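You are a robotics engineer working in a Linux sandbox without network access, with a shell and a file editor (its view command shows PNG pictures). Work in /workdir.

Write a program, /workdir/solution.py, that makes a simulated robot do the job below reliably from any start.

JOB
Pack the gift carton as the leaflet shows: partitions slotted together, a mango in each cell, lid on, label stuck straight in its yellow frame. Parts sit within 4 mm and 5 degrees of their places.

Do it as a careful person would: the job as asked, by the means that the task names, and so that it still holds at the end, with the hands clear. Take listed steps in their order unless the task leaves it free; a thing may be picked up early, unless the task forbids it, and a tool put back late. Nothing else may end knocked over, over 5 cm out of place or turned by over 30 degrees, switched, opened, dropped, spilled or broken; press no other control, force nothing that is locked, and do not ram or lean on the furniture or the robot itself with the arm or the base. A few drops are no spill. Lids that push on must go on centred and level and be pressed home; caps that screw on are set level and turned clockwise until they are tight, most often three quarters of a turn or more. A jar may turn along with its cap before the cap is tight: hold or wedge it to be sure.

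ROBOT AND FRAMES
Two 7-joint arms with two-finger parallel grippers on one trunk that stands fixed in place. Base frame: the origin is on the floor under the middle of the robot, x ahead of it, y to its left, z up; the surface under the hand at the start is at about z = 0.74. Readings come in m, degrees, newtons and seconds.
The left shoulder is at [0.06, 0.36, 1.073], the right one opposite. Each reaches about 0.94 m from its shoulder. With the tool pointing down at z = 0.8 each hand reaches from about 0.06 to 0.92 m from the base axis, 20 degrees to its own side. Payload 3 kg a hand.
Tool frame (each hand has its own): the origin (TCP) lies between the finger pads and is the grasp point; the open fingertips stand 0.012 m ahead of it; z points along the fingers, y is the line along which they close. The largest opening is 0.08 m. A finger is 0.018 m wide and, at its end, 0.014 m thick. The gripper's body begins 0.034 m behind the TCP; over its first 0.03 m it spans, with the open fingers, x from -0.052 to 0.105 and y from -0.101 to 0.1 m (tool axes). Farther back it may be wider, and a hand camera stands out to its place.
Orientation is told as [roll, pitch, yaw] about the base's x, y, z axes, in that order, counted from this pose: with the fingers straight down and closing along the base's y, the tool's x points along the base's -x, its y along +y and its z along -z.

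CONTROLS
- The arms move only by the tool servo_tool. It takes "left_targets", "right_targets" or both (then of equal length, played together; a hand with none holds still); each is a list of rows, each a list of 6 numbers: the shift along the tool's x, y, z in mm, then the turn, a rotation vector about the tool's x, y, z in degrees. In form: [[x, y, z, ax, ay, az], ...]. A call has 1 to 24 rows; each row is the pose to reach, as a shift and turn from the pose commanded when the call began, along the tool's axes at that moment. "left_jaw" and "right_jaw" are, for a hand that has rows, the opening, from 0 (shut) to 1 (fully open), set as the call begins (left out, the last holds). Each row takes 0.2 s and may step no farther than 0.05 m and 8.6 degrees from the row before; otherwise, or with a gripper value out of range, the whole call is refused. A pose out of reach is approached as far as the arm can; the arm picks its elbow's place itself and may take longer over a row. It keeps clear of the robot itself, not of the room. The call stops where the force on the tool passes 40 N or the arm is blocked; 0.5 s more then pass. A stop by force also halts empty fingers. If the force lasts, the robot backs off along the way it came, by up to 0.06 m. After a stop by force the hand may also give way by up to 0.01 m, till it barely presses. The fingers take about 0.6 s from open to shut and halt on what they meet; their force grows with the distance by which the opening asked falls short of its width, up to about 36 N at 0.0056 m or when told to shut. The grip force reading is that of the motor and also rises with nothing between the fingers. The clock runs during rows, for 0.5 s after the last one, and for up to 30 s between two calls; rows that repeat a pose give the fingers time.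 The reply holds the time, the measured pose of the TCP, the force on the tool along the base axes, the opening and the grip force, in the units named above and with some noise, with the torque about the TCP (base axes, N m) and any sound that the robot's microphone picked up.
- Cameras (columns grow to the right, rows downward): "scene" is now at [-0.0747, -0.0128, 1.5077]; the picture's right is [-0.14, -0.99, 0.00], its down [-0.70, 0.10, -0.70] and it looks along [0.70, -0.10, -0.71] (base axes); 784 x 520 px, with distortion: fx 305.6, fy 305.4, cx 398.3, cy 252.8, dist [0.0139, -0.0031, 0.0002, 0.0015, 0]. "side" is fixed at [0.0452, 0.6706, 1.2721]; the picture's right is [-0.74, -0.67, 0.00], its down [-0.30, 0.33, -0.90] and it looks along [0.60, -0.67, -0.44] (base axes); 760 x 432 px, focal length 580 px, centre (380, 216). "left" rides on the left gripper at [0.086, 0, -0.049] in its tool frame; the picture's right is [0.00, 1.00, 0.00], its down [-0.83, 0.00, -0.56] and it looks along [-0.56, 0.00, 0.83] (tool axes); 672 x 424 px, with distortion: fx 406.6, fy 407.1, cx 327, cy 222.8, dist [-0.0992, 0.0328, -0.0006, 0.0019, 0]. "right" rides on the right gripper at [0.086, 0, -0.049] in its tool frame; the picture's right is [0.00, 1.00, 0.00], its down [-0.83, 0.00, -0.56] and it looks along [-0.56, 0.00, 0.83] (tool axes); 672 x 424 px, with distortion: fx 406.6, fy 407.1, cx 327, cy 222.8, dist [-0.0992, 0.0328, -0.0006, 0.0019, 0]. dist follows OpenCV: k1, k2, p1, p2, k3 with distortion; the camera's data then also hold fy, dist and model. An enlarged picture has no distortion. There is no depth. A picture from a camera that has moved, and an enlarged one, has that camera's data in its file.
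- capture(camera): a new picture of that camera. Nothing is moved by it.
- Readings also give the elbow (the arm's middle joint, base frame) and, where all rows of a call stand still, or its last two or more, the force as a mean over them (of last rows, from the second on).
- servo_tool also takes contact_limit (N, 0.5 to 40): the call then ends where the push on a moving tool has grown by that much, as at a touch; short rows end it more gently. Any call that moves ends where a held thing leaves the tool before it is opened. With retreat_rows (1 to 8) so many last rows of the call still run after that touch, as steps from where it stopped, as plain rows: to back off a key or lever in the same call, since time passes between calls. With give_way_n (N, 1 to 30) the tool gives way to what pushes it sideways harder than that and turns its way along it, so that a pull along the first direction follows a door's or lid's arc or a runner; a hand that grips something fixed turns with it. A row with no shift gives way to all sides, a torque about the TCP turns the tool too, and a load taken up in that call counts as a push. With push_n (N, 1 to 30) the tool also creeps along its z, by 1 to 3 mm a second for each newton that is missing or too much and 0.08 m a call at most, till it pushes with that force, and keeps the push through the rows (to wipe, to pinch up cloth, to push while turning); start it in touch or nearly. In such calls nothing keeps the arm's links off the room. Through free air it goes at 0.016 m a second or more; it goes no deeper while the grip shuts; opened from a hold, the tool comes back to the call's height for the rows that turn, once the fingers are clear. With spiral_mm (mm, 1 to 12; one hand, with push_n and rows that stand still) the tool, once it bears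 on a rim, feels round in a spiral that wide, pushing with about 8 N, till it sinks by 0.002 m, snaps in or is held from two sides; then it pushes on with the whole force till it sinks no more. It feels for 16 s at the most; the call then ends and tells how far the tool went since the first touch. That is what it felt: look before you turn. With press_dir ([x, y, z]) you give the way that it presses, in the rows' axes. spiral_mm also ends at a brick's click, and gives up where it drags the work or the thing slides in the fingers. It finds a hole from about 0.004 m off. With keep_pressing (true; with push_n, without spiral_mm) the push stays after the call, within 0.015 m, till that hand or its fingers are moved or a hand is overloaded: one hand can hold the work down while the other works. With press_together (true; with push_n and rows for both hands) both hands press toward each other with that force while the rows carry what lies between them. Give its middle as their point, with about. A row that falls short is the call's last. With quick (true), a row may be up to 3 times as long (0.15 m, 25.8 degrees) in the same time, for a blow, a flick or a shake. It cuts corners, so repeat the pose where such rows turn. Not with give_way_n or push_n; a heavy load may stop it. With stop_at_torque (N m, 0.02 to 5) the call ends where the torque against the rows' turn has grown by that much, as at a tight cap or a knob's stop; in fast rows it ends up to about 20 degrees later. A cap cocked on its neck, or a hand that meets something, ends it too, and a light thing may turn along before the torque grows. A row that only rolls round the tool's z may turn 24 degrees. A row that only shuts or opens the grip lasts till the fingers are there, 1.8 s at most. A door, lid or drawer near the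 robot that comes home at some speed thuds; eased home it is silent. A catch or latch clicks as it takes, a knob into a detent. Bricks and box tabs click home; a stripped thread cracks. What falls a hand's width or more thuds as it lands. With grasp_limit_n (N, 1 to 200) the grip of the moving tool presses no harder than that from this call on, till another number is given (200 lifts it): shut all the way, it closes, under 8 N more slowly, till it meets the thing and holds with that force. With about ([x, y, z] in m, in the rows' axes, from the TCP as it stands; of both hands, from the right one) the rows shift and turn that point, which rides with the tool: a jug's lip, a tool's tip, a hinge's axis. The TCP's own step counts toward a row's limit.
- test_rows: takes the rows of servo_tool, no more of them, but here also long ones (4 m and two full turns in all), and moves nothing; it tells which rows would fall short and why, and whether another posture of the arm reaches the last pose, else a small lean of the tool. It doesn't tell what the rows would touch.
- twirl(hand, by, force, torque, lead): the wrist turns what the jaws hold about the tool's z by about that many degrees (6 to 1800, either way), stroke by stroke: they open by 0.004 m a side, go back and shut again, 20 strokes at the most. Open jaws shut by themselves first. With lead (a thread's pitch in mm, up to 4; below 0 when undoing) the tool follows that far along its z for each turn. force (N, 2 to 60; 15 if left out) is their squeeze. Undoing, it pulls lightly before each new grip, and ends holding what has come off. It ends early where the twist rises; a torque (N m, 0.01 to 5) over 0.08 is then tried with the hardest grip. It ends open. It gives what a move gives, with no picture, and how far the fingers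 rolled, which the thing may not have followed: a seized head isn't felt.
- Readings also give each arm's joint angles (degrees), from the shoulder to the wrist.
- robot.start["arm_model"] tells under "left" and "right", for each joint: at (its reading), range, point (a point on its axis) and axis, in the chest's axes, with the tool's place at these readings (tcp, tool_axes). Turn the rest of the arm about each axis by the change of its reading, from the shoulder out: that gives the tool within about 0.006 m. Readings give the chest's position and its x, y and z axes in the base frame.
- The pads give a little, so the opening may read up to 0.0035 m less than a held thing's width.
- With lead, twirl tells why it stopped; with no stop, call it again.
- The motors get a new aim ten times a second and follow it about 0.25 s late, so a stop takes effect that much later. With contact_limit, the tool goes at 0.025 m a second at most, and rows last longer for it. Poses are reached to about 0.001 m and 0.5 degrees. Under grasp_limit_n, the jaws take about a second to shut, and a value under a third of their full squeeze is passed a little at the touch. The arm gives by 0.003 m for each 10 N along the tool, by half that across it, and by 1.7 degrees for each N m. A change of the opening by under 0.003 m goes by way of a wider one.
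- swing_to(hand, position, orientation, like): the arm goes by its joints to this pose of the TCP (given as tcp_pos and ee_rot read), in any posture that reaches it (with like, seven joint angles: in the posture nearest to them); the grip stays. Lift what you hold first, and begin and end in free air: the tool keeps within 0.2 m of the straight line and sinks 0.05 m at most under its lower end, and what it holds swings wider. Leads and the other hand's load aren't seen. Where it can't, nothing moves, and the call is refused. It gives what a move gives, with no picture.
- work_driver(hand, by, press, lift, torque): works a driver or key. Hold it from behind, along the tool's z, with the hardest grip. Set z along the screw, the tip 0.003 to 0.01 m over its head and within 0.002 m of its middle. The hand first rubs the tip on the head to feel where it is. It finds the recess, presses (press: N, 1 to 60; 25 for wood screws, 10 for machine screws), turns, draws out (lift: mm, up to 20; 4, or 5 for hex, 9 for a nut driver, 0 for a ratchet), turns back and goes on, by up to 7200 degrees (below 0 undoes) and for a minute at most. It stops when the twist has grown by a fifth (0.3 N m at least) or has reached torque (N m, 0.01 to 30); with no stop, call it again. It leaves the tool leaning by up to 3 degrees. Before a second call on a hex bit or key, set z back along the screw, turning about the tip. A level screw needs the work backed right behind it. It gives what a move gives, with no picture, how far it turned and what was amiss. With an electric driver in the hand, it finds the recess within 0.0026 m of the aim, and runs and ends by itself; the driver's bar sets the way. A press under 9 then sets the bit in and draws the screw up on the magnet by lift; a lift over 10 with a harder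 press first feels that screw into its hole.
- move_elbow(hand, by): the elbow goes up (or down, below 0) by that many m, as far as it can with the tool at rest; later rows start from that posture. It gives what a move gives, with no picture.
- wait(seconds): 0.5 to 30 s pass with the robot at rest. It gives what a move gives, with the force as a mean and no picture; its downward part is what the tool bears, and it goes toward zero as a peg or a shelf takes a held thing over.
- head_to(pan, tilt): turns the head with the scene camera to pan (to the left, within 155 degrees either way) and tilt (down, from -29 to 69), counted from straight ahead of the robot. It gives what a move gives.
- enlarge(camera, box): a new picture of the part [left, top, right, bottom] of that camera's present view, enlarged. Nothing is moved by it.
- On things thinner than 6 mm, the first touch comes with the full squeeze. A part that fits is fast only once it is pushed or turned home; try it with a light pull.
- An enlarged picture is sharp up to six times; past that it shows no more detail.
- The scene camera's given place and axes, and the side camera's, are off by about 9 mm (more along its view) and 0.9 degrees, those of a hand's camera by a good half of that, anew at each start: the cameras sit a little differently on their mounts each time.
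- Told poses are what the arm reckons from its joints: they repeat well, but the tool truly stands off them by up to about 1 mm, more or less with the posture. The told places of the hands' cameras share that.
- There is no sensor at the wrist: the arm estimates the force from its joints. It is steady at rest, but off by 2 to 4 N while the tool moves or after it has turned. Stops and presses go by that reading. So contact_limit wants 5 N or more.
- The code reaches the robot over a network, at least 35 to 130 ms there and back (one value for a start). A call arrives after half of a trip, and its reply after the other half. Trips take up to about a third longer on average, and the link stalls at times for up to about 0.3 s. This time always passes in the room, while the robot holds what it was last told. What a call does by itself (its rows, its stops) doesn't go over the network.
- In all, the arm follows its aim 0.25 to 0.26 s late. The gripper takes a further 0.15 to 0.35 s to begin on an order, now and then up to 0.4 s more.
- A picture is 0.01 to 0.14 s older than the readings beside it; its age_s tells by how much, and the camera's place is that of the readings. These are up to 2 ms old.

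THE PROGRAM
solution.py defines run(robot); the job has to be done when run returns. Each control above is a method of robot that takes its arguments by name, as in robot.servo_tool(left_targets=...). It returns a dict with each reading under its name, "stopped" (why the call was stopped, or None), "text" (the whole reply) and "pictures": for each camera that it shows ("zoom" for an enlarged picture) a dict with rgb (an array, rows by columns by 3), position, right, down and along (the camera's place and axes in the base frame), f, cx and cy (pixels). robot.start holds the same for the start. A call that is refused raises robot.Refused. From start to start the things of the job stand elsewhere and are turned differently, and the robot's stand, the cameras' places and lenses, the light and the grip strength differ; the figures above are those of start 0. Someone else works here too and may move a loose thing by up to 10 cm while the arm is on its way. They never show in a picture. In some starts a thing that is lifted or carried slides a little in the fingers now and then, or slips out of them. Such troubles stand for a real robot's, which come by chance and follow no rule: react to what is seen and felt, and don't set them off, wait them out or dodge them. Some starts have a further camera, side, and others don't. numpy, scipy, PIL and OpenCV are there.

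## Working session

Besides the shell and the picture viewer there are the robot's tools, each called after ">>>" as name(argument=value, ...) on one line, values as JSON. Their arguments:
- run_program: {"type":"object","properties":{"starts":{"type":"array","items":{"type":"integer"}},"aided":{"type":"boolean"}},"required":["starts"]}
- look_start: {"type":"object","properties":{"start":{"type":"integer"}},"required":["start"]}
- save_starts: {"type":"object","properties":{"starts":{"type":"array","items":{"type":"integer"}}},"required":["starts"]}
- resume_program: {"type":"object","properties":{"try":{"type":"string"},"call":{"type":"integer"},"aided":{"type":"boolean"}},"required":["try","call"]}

Start 0 reads:
t: 0.0
left_tcp_pos: [0.5377, 0.4333, 1.036]
left_ee_rot: [0.0, 0.0, 0.0]
left_ft_force: [0.0, 0.0, 0.0]
left_torque: [0.0, 0.0, 0.0]
left_gripper_width: 0.08
left_grasp_force: 0.0
left_joint angles: [-9.2, -8.6, 0.4, 134.0, 0.1, 54.7, -8.9]
left_elbow: [0.094, 0.365, 1.398]
right_tcp_pos: [0.5956, -0.1431, 1.0555]
right_ee_rot: [0.0, 0.0, 0.0]
right_ft_force: [0.0, 0.0, 0.0]
right_torque: [0.0, 0.0, 0.0]
right_gripper_width: 0.08
right_grasp_force: 0.1
right_joint angles: [16.9, 5.9, 5.3, 113.4, -0.6, 60.7, 22.5]
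right_elbow: [0.1671, -0.319, 1.379]
chest position: [-0.0, 0.0001, 1.0731]
chest axes: [[1.0, -0.0004, 0.0], [0.0004, 1.0, 0.0], [0.0, 0.0, 1.0]]
head pan, tilt: [-8.2, 45.2]
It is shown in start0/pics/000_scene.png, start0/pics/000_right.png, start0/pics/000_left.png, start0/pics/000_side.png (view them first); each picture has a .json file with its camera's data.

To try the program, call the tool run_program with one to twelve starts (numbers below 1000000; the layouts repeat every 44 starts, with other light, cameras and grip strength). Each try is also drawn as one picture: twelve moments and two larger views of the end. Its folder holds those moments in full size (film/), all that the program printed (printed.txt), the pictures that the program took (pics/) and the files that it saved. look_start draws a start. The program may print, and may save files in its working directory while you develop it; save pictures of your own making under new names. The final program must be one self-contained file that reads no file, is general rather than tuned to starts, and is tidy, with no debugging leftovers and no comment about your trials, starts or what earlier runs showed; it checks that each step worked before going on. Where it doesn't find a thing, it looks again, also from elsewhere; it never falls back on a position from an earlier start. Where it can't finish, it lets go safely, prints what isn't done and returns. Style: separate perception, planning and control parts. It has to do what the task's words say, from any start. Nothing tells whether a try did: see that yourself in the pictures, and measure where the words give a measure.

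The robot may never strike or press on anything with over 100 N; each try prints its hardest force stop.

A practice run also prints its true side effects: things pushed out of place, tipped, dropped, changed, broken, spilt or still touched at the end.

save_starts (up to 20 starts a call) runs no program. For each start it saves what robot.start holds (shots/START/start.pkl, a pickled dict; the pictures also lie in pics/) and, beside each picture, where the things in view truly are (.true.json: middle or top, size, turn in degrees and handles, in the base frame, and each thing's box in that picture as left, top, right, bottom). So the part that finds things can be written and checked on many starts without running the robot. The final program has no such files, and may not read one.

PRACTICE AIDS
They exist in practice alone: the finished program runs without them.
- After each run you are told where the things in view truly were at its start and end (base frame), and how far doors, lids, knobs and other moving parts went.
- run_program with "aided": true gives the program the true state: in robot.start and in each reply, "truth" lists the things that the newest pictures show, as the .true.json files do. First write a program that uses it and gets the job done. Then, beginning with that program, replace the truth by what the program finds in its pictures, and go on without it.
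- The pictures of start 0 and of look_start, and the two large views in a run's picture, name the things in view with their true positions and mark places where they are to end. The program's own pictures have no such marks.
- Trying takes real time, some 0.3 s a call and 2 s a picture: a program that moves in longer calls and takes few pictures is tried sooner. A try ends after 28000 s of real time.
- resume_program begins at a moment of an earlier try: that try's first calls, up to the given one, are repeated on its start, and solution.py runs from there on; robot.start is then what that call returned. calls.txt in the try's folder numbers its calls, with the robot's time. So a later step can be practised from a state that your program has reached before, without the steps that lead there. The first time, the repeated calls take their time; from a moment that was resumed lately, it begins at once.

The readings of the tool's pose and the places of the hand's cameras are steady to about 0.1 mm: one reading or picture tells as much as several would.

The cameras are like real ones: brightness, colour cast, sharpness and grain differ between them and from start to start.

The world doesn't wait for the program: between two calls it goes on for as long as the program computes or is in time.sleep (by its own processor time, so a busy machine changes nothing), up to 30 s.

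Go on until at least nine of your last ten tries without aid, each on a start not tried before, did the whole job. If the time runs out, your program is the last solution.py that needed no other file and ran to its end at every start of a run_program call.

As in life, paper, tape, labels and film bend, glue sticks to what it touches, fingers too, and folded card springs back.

```bash
cd /workdir; ls -laR . | head -60; cat start0/pics/*.json; nproc; free -g; python3 -c "import cv2, scipy, numpy, sys; print(cv2.__version__, scipy.__version__, numpy.__version__, sys.version)"
```

```text
.:
total 16
drwxr-xr-x  4 agent agent 4096 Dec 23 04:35 .
drwxr-xr-x 22 root  root  4096 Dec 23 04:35 ..
drwxr-xr-x  2 agent agent 4096 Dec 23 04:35 pics
drwxr-xr-x  3 agent agent 4096 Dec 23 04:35 start0

./pics:
total 8
drwxr-xr-x 2 agent agent 4096 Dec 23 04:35 .
drwxr-xr-x 4 agent agent 4096 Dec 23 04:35 ..

./start0:
total 12
drwxr-xr-x 3 agent agent 4096 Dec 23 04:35 .
drwxr-xr-x 4 agent agent 4096 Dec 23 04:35 ..
drwxr-xr-x 2 agent agent 4096 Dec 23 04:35 pics

./start0/pics:
total 1960
drwxr-xr-x 2 agent agent   4096 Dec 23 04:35 .
drwxr-xr-x 3 agent agent   4096 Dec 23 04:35 ..
-rw-r--r-- 1 agent agent    272 Jan  1  1970 000_left.json
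-rw-r--r-- 1 agent agent 442678 Jan  1  1970 000_left.png
-rw-r--r-- 1 agent agent    276 Jan  1  1970 000_right.json
-rw-r--r-- 1 agent agent 368021 Jan  1  1970 000_right.png
-rw-r--r-- 1 agent agent    277 Jan  1  1970 000_scene.json
-rw-r--r-- 1 agent agent 602873 Jan  1  1970 000_scene.png
-rw-r--r-- 1 agent agent    196 Jan  1  1970 000_side.json
-rw-r--r-- 1 agent agent 560682 Jan  1  1970 000_side.png
{"position": [0.4515, 0.4334, 1.0848], "right": [0.0001, 1.0, -0.0002], "down": [0.8268, 0.0, 0.5625], "along": [0.5625, -0.0002, -0.8268], "f": 406.6, "cx": 327.0, "cy": 222.8, "fy": 407.1, "dist": [-0.0992, 0.0328, -0.0006, 0.0019, 0], "model": "radial", "age_s": 0.113}{"position": [0.5106, -0.1425, 1.1044], "right": [-0.0001, 1.0, 0.0004], "down": [0.8269, -0.0001, 0.5623], "along": [0.5623, 0.0004, -0.8269], "f": 406.6, "cx": 327.0, "cy": 222.8, "fy": 407.1, "dist": [-0.0992, 0.0328, -0.0006, 0.0019, 0], "model": "radial", "age_s": 0.105}{"position": [-0.0747, -0.0128, 1.5077], "right": [-0.143, -0.9897, 0.0], "down": [-0.702, 0.1014, -0.7049], "along": [0.6977, -0.1008, -0.7093], "f": 305.6, "cx": 398.3, "cy": 252.8, "fy": 305.4, "dist": [0.0139, -0.0031, 0.0002, 0.0015, 0], "model": "radial", "age_s": 0.119}{"position": [0.0452, 0.6706, 1.2721], "right": [-0.7424, -0.67, 0.0], "down": [-0.2969, 0.329, -0.8964], "along": [0.6006, -0.6655, -0.4432], "f": 579.6, "cx": 380.0, "cy": 216.0, "age_s": 0.127}2
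               total        used        free      shared  buff/cache   available
Mem:               3           0           3           0           0           3
Swap:              0           0           0
4.12.0 1.16.1 2.3.5 3.13.15 (main, Aug  5 2026, 12:25:43) [GCC 15.3.0]
```

View /workdir/start0/pics/000_scene.png

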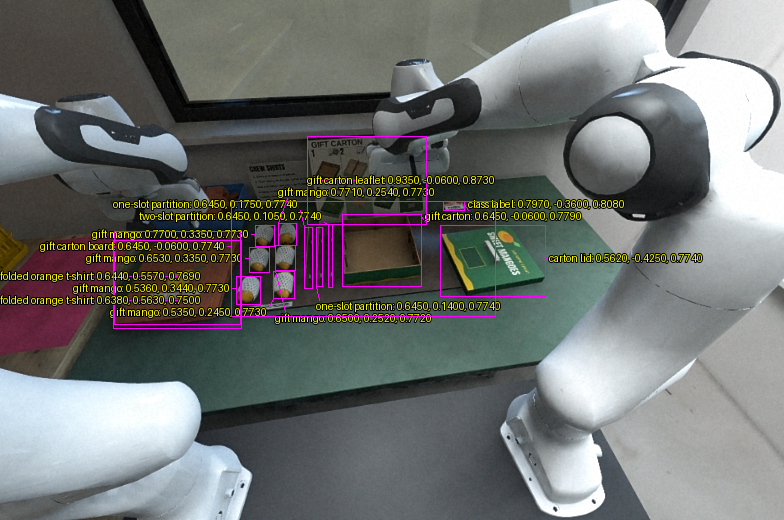

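View /workdir/start0/pics/000_right.png

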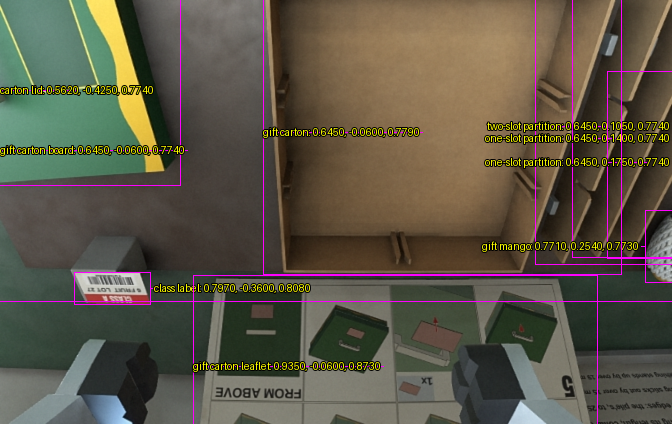

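View /workdir/start0/pics/000_left.png

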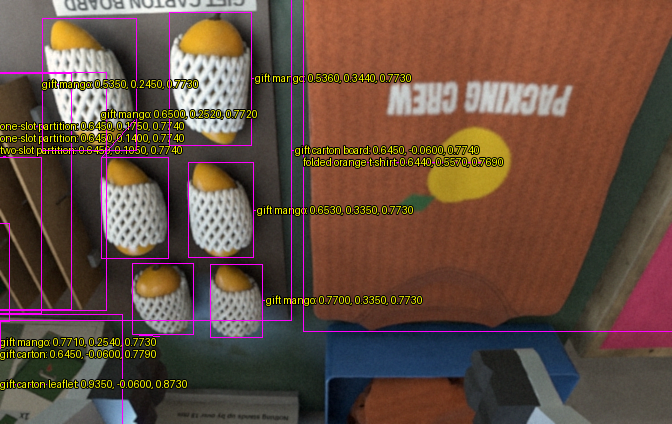

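View /workdir/start0/pics/000_side.png

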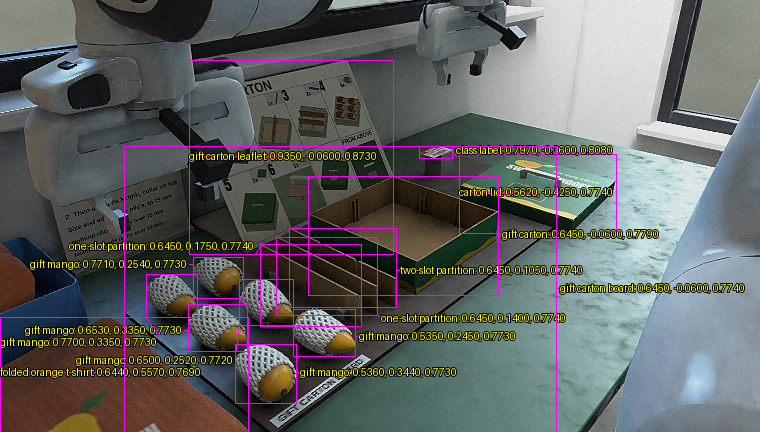

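>>> save_starts(starts=[0,1,2,3,4,5,6,7,8,9,10,11,12,13,14,15,16,17,18,19])

```text
shots/0: start.pkl, pics/000_scene.true.json, pics/000_right.true.json, pics/000_left.true.json, pics/000_side.true.json
shots/1: start.pkl, pics/000_scene.true.json, pics/000_right.true.json, pics/000_left.true.json, pics/000_side.true.json
shots/2: start.pkl, pics/000_scene.true.json, pics/000_right.true.json, pics/000_left.true.json, pics/000_side.true.json
shots/3: start.pkl, pics/000_scene.true.json, pics/000_right.true.json, pics/000_left.true.json, pics/000_side.true.json
shots/4: start.pkl, pics/000_scene.true.json, pics/000_right.true.json, pics/000_left.true.json, pics/000_side.true.json
shots/5: start.pkl, pics/000_scene.true.json, pics/000_right.true.json, pics/000_left.true.json, pics/000_side.true.json
shots/6: start.pkl, pics/000_scene.true.json, pics/000_right.true.json, pics/000_left.true.json, pics/000_side.true.json
shots/7: start.pkl, pics/000_scene.true.json, pics/000_right.true.json, pics/000_left.true.json, pics/000_side.true.json
shots/8: start.pkl, pics/000_scene.true.json, pics/000_right.true.json, pics/000_left.true.json, pics/000_side.true.json
shots/9: start.pkl, pics/000_scene.true.json, pics/000_right.true.json, pics/000_left.true.json, pics/000_side.true.json
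shots/10: start.pkl, pics/000_scene.true.json, pics/000_right.true.json, pics/000_left.true.json, pics/000_side.true.json
shots/11: start.pkl, pics/000_scene.true.json, pics/000_right.true.json, pics/000_left.true.json, pics/000_side.true.json
shots/12: start.pkl, pics/000_scene.true.json, pics/000_right.true.json, pics/000_left.true.json, pics/000_side.true.json
shots/13: start.pkl, pics/000_scene.true.json, pics/000_right.true.json, pics/000_left.true.json, pics/000_side.true.json
shots/14: start.pkl, pics/000_scene.true.json, pics/000_right.true.json, pics/000_left.true.json, pics/000_side.true.json
shots/15: start.pkl, pics/000_scene.true.json, pics/000_right.true.json, pics/000_left.true.json, pics/000_side.true.json
shots/16: start.pkl, pics/000_scene.true.json, pics/000_right.true.json, pics/000_left.true.json, pics/000_side.true.json
shots/17: start.pkl, pics/000_scene.true.json, pics/000_right.true.json, pics/000_left.true.json, pics/000_side.true.json
shots/18: start.pkl, pics/000_scene.true.json, pics/000_right.true.json, pics/000_left.true.json, pics/000_side.true.json
shots/19: start.pkl, pics/000_scene.true.json, pics/000_right.true.json, pics/000_left.true.json, pics/000_side.true.json
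```

```bash
cd /workdir; cat shots/0/pics/000_scene.true.json; echo; python3 -c "
import pickle
s=pickle.load(open('shots/0/start.pkl','rb'))
for k,v in s.items():
    if k=='pictures':
        for c,p in v.items(): print(c,{a:(b.shape if a=='rgb' else b) for a,b in p.items()})
    else: print(k,':',v)
"
```

```text
{"time_s": 0.0, "things": [{"name": "two-slot partition", "centre": [0.645, 0.105, 0.774], "size": [0.244, 0.003, 0.052], "yaw": 0.0, "tilt": 0, "foot_top_z": [0.748, 0.8], "box": [328, 224, 332, 287]}, {"name": "one-slot partition", "centre": [0.645, 0.14, 0.774], "size": [0.229, 0.003, 0.052], "yaw": 0.0, "tilt": 0, "foot_top_z": [0.748, 0.8], "box": [316, 227, 322, 286]}, {"name": "one-slot partition", "centre": [0.645, 0.175, 0.774], "size": [0.229, 0.003, 0.052], "yaw": 0.0, "tilt": 0, "foot_top_z": [0.748, 0.8], "box": [304, 227, 312, 288]}, {"name": "gift mango", "centre": [0.535, 0.245, 0.773], "size": [0.098, 0.055, 0.052], "yaw": 2.0, "tilt": 16, "foot_top_z": [0.739, 0.806], "box": [273, 271, 294, 298]}, {"name": "gift mango", "centre": [0.536, 0.344, 0.773], "size": [0.098, 0.055, 0.052], "yaw": 175.0, "tilt": 16, "foot_top_z": [0.739, 0.806], "box": [236, 276, 260, 304]}, {"name": "gift mango", "centre": [0.65, 0.252, 0.772], "size": [0.098, 0.055, 0.052], "yaw": -4.0, "tilt": 7, "foot_top_z": [0.741, 0.804], "box": [275, 245, 295, 270]}, {"name": "gift mango", "centre": [0.653, 0.335, 0.773], "size": [0.098, 0.055, 0.052], "yaw": 1.0, "tilt": 16, "foot_top_z": [0.739, 0.806], "box": [249, 247, 269, 272]}, {"name": "gift mango", "centre": [0.771, 0.254, 0.773], "size": [0.098, 0.055, 0.052], "yaw": -178.0, "tilt": 16, "foot_top_z": [0.739, 0.806], "box": [278, 223, 296, 245]}, {"name": "gift mango", "centre": [0.77, 0.335, 0.773], "size": [0.098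, 0.055, 0.052], "yaw": -4.0, "tilt": 16, "foot_top_z": [0.739, 0.806], "box": [255, 225, 274, 246]}, {"name": "carton lid", "centre": [0.562, -0.425, 0.774], "size": [0.246, 0.261, 0.053], "yaw": -175.0, "tilt": 2, "foot_top_z": [0.74, 0.807], "box": [440, 225, 545, 296]}, {"name": "class label", "centre": [0.797, -0.36, 0.808], "size": [0.07, 0.044, 0.0], "yaw": -90.0, "tilt": 0, "foot_top_z": [0.808, 0.809], "box": [443, 201, 464, 210]}, {"name": "gift carton", "centre": [0.645, -0.06, 0.779], "size": [0.237, 0.252, 0.062], "yaw": -90.0, "tilt": 0, "foot_top_z": [0.748, 0.81], "box": [342, 214, 421, 286]}, {"name": "folded orange t-shirt", "centre": [0.644, 0.557, 0.769], "size": [0.286, 0.372, 0.02], "yaw": -89.0, "tilt": 0, "foot_top_z": [0.76, 0.779], "box": [114, 231, 240, 324]}, {"name": "gift carton board", "centre": [0.645, -0.06, 0.774], "size": [0.9, 0.36, 0.068], "yaw": -90.0, "tilt": 0, "foot_top_z": [0.74, 0.808], "box": [231, 201, 495, 316]}, {"name": "folded orange t-shirt", "centre": [0.638, 0.563, 0.75], "size": [0.286, 0.372, 0.02], "yaw": -91.0, "tilt": 0, "foot_top_z": [0.74, 0.76], "box": [113, 240, 241, 328]}, {"name": "gift carton leaflet", "centre": [0.935, -0.06, 0.873], "size": [0.42, 0.193, 0.265], "yaw": -90.0, "tilt": 0, "foot_top_z": [0.74, 1.005], "box": [307, 136, 426, 224]}]}
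stopped : None
text : t: 0.0
left_tcp_pos: [0.5377, 0.4333, 1.036]
left_ee_rot: [0.0, 0.0, 0.0]
left_ft_force: [0.0, 0.0, 0.0]
left_torque: [0.0, 0.0, 0.0]
left_gripper_width: 0.08
left_grasp_force: 0.0
left_joint angles: [-9.2, -8.6, 0.4, 134.0, 0.1, 54.7, -8.9]
left_elbow: [0.094, 0.365, 1.398]
right_tcp_pos: [0.5956, -0.1431, 1.0555]
right_ee_rot: [0.0, 0.0, 0.0]
right_ft_force: [0.0, 0.0, 0.0]
right_torque: [0.0, 0.0, 0.0]
right_gripper_width: 0.08
right_grasp_force: 0.1
right_joint angles: [16.9, 5.9, 5.3, 113.4, -0.6, 60.7, 22.5]
right_elbow: [0.1671, -0.319, 1.379]
chest position: [-0.0, 0.0001, 1.0731]
chest axes: [[1.0, -0.0004, 0.0], [0.0004, 1.0, 0.0], [0.0, 0.0, 1.0]]
head pan, tilt: [-8.2, 45.2]
t : 0.0
left_tcp_pos : [0.5377, 0.4333, 1.036]
left_ee_rot : [0.0, 0.0, 0.0]
left_ft_force : [0.0, 0.0, 0.0]
left_torque : [0.0, 0.0, 0.0]
left_gripper_width : 0.08
left_grasp_force : 0.0
left_joint angles : [-9.2, -8.6, 0.4, 134.0, 0.1, 54.7, -8.9]
left_elbow : [0.094, 0.365, 1.398]
right_tcp_pos : [0.5956, -0.1431, 1.0555]
right_ee_rot : [0.0, 0.0, 0.0]
right_ft_force : [0.0, 0.0, 0.0]
right_torque : [0.0, 0.0, 0.0]
right_gripper_width : 0.08
right_grasp_force : 0.1
right_joint angles : [16.9, 5.9, 5.3, 113.4, -0.6, 60.7, 22.5]
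right_elbow : [0.1671, -0.319, 1.379]
chest position : [-0.0, 0.0001, 1.0731]
chest axes : [[1.0, -0.0004, 0.0], [0.0004, 1.0, 0.0], [0.0, 0.0, 1.0]]
head pan, tilt : [-8.2, 45.2]
scene {'position': array([-0.0747, -0.0128,  1.5077]), 'right': array([-0.143 , -0.9897,  0.    ]), 'down': array([-0.702 ,  0.1014, -0.7049]), 'along': array([ 0.6977, -0.1008, -0.7093]), 'f': 305.6, 'cx': 398.3, 'cy': 252.8, 'fy': 305.4, 'dist': array([ 0.0139, -0.0031,  0.0002,  0.0015,  0.    ]), 'model': 'radial', 'age_s': 0.119, 'rgb': (520, 784, 3)}
right {'position': array([ 0.5106, -0.1425,  1.1044]), 'right': array([-1.e-04,  1.e+00,  4.e-04]), 'down': array([ 8.269e-01, -1.000e-04,  5.623e-01]), 'along': array([ 5.623e-01,  4.000e-04, -8.269e-01]), 'f': 406.6, 'cx': 327.0, 'cy': 222.8, 'fy': 407.1, 'dist': array([-0.0992,  0.0328, -0.0006,  0.0019,  0.    ]), 'model': 'radial', 'age_s': 0.105, 'rgb': (424, 672, 3)}
left {'position': array([0.4515, 0.4334, 1.0848]), 'right': array([ 1.e-04,  1.e+00, -2.e-04]), 'down': array([0.8268, 0.    , 0.5625]), 'along': array([ 5.625e-01, -2.000e-04, -8.268e-01]), 'f': 406.6, 'cx': 327.0, 'cy': 222.8, 'fy': 407.1, 'dist': array([-0.0992,  0.0328, -0.0006,  0.0019,  0.    ]), 'model': 'radial', 'age_s': 0.113, 'rgb': (424, 672, 3)}
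side {'position': array([0.0452, 0.6706, 1.2721]), 'right': array([-0.7424, -0.67  ,  0.    ]), 'down': array([-0.2969,  0.329 , -0.8964]), 'along': array([ 0.6006, -0.6655, -0.4432]), 'f': 579.6, 'cx': 380.0, 'cy': 216.0, 'age_s': 0.127, 'rgb': (432, 760, 3)}
arm_model : {'left': {'at': [-9.2, -8.63, 0.43, 133.98, 0.14, 54.65, -8.88], 'range': [[-164.0, 164.0], [-99.0, 99.0], [-164.0, 164.0], [6.0, 174.0], [-164.0, 164.0], [-33.0, 179.0], [-209.0, 119.0]], 'point': [[0.06, 0.36, 0.0], [0.06, 0.36, 0.0], [0.0132, 0.3524, 0.3124], [0.0938, 0.3648, 0.3248], [0.4505, 0.4201, 0.1699], [0.4505, 0.4201, 0.1699], [0.5374, 0.4335, 0.0629]], 'axis': [[0.0, 0.0, -1.0], [-0.1599, 0.9871, 0.0], [0.1481, 0.024, -0.9887], [-0.1526, 0.9883, 0.0011], [-0.8059, -0.1251, 0.5786], [-0.1539, 0.9881, -0.0008], [-0.0001, 0.0008, 1.0]], 'slides': [False, False, False, False, False, False, False], 'tcp': [0.5374, 0.4335, -0.0371], 'tool_axes': [[-1.0, 0.0004, 0.0], [0.0004, 1.0, -0.0008], [0.0001, -0.0008, -1.0]]}, 'right': {'at': [16.93, 5.94, 5.29, 113.39, -0.62, 60.7, 22.52], 'range': [[-164.0, 164.0], [-99.0, 99.0], [-164.0, 164.0], [6.0, 174.0], [-164.0, 164.0], [-33.0, 179.0], [-209.0, 119.0]], 'point': [[0.06, -0.36, 0.0], [0.06, -0.36, 0.0], [0.0913, -0.3505, 0.3143], [0.1673, -0.3194, 0.3058], [0.5143, -0.1767, 0.1898], [0.5143, -0.1767, 0.1898], [0.5956, -0.143, 0.0827]], 'axis': [[0.0, 0.0, 1.0], [-0.2912, 0.9567, 0.0], [0.0991, 0.0302, 0.9946], [-0.3777, 0.9259, 0.0095], [0.8056, 0.3337, -0.4895], [-0.3826, 0.9239, 0.0001], [-0.0001, 0.0, -1.0]], 'slides': [False, False, False, False, False, False, False], 'tcp': [0.5956, -0.143, -0.0173], 'tool_axes': [[-1.0, 0.0005, 0.0001], [0.0005, 1.0, 0.0], [-0.0001, 0.0, -1.0]]}}
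```

>>> save_starts(starts=[20,21,22,23,24,25,26,27,28,29,30,31,32,33,34,35,36,37,38,39])

```text
shots/20: start.pkl, pics/000_scene.true.json, pics/000_right.true.json, pics/000_left.true.json, pics/000_side.true.json
shots/21: start.pkl, pics/000_scene.true.json, pics/000_right.true.json, pics/000_left.true.json, pics/000_side.true.json
shots/22: start.pkl, pics/000_scene.true.json, pics/000_right.true.json, pics/000_left.true.json, pics/000_side.true.json
shots/23: start.pkl, pics/000_scene.true.json, pics/000_right.true.json, pics/000_left.true.json, pics/000_side.true.json
shots/24: start.pkl, pics/000_scene.true.json, pics/000_right.true.json, pics/000_left.true.json, pics/000_side.true.json
shots/25: start.pkl, pics/000_scene.true.json, pics/000_right.true.json, pics/000_left.true.json, pics/000_side.true.json
shots/26: start.pkl, pics/000_scene.true.json, pics/000_right.true.json, pics/000_left.true.json, pics/000_side.true.json
shots/27: start.pkl, pics/000_scene.true.json, pics/000_right.true.json, pics/000_left.true.json, pics/000_side.true.json
shots/28: start.pkl, pics/000_scene.true.json, pics/000_right.true.json, pics/000_left.true.json, pics/000_side.true.json
shots/29: start.pkl, pics/000_scene.true.json, pics/000_right.true.json, pics/000_left.true.json, pics/000_side.true.json
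shots/30: start.pkl, pics/000_scene.true.json, pics/000_right.true.json, pics/000_left.true.json, pics/000_side.true.json
shots/31: start.pkl, pics/000_scene.true.json, pics/000_right.true.json, pics/000_left.true.json, pics/000_side.true.json
shots/32: start.pkl, pics/000_scene.true.json, pics/000_right.true.json, pics/000_left.true.json, pics/000_side.true.json
shots/33: start.pkl, pics/000_scene.true.json, pics/000_right.true.json, pics/000_left.true.json, pics/000_side.true.json
shots/34: start.pkl, pics/000_scene.true.json, pics/000_right.true.json, pics/000_left.true.json, pics/000_side.true.json
shots/35: start.pkl, pics/000_scene.true.json, pics/000_right.true.json, pics/000_left.true.json, pics/000_side.true.json
shots/36: start.pkl, pics/000_scene.true.json, pics/000_right.true.json, pics/000_left.true.json, pics/000_side.true.json
shots/37: start.pkl, pics/000_scene.true.json, pics/000_right.true.json, pics/000_left.true.json, pics/000_side.true.json
shots/38: start.pkl, pics/000_scene.true.json, pics/000_right.true.json, pics/000_left.true.json, pics/000_side.true.json
shots/39: start.pkl, pics/000_scene.true.json, pics/000_right.true.json, pics/000_left.true.json, pics/000_side.true.json
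```

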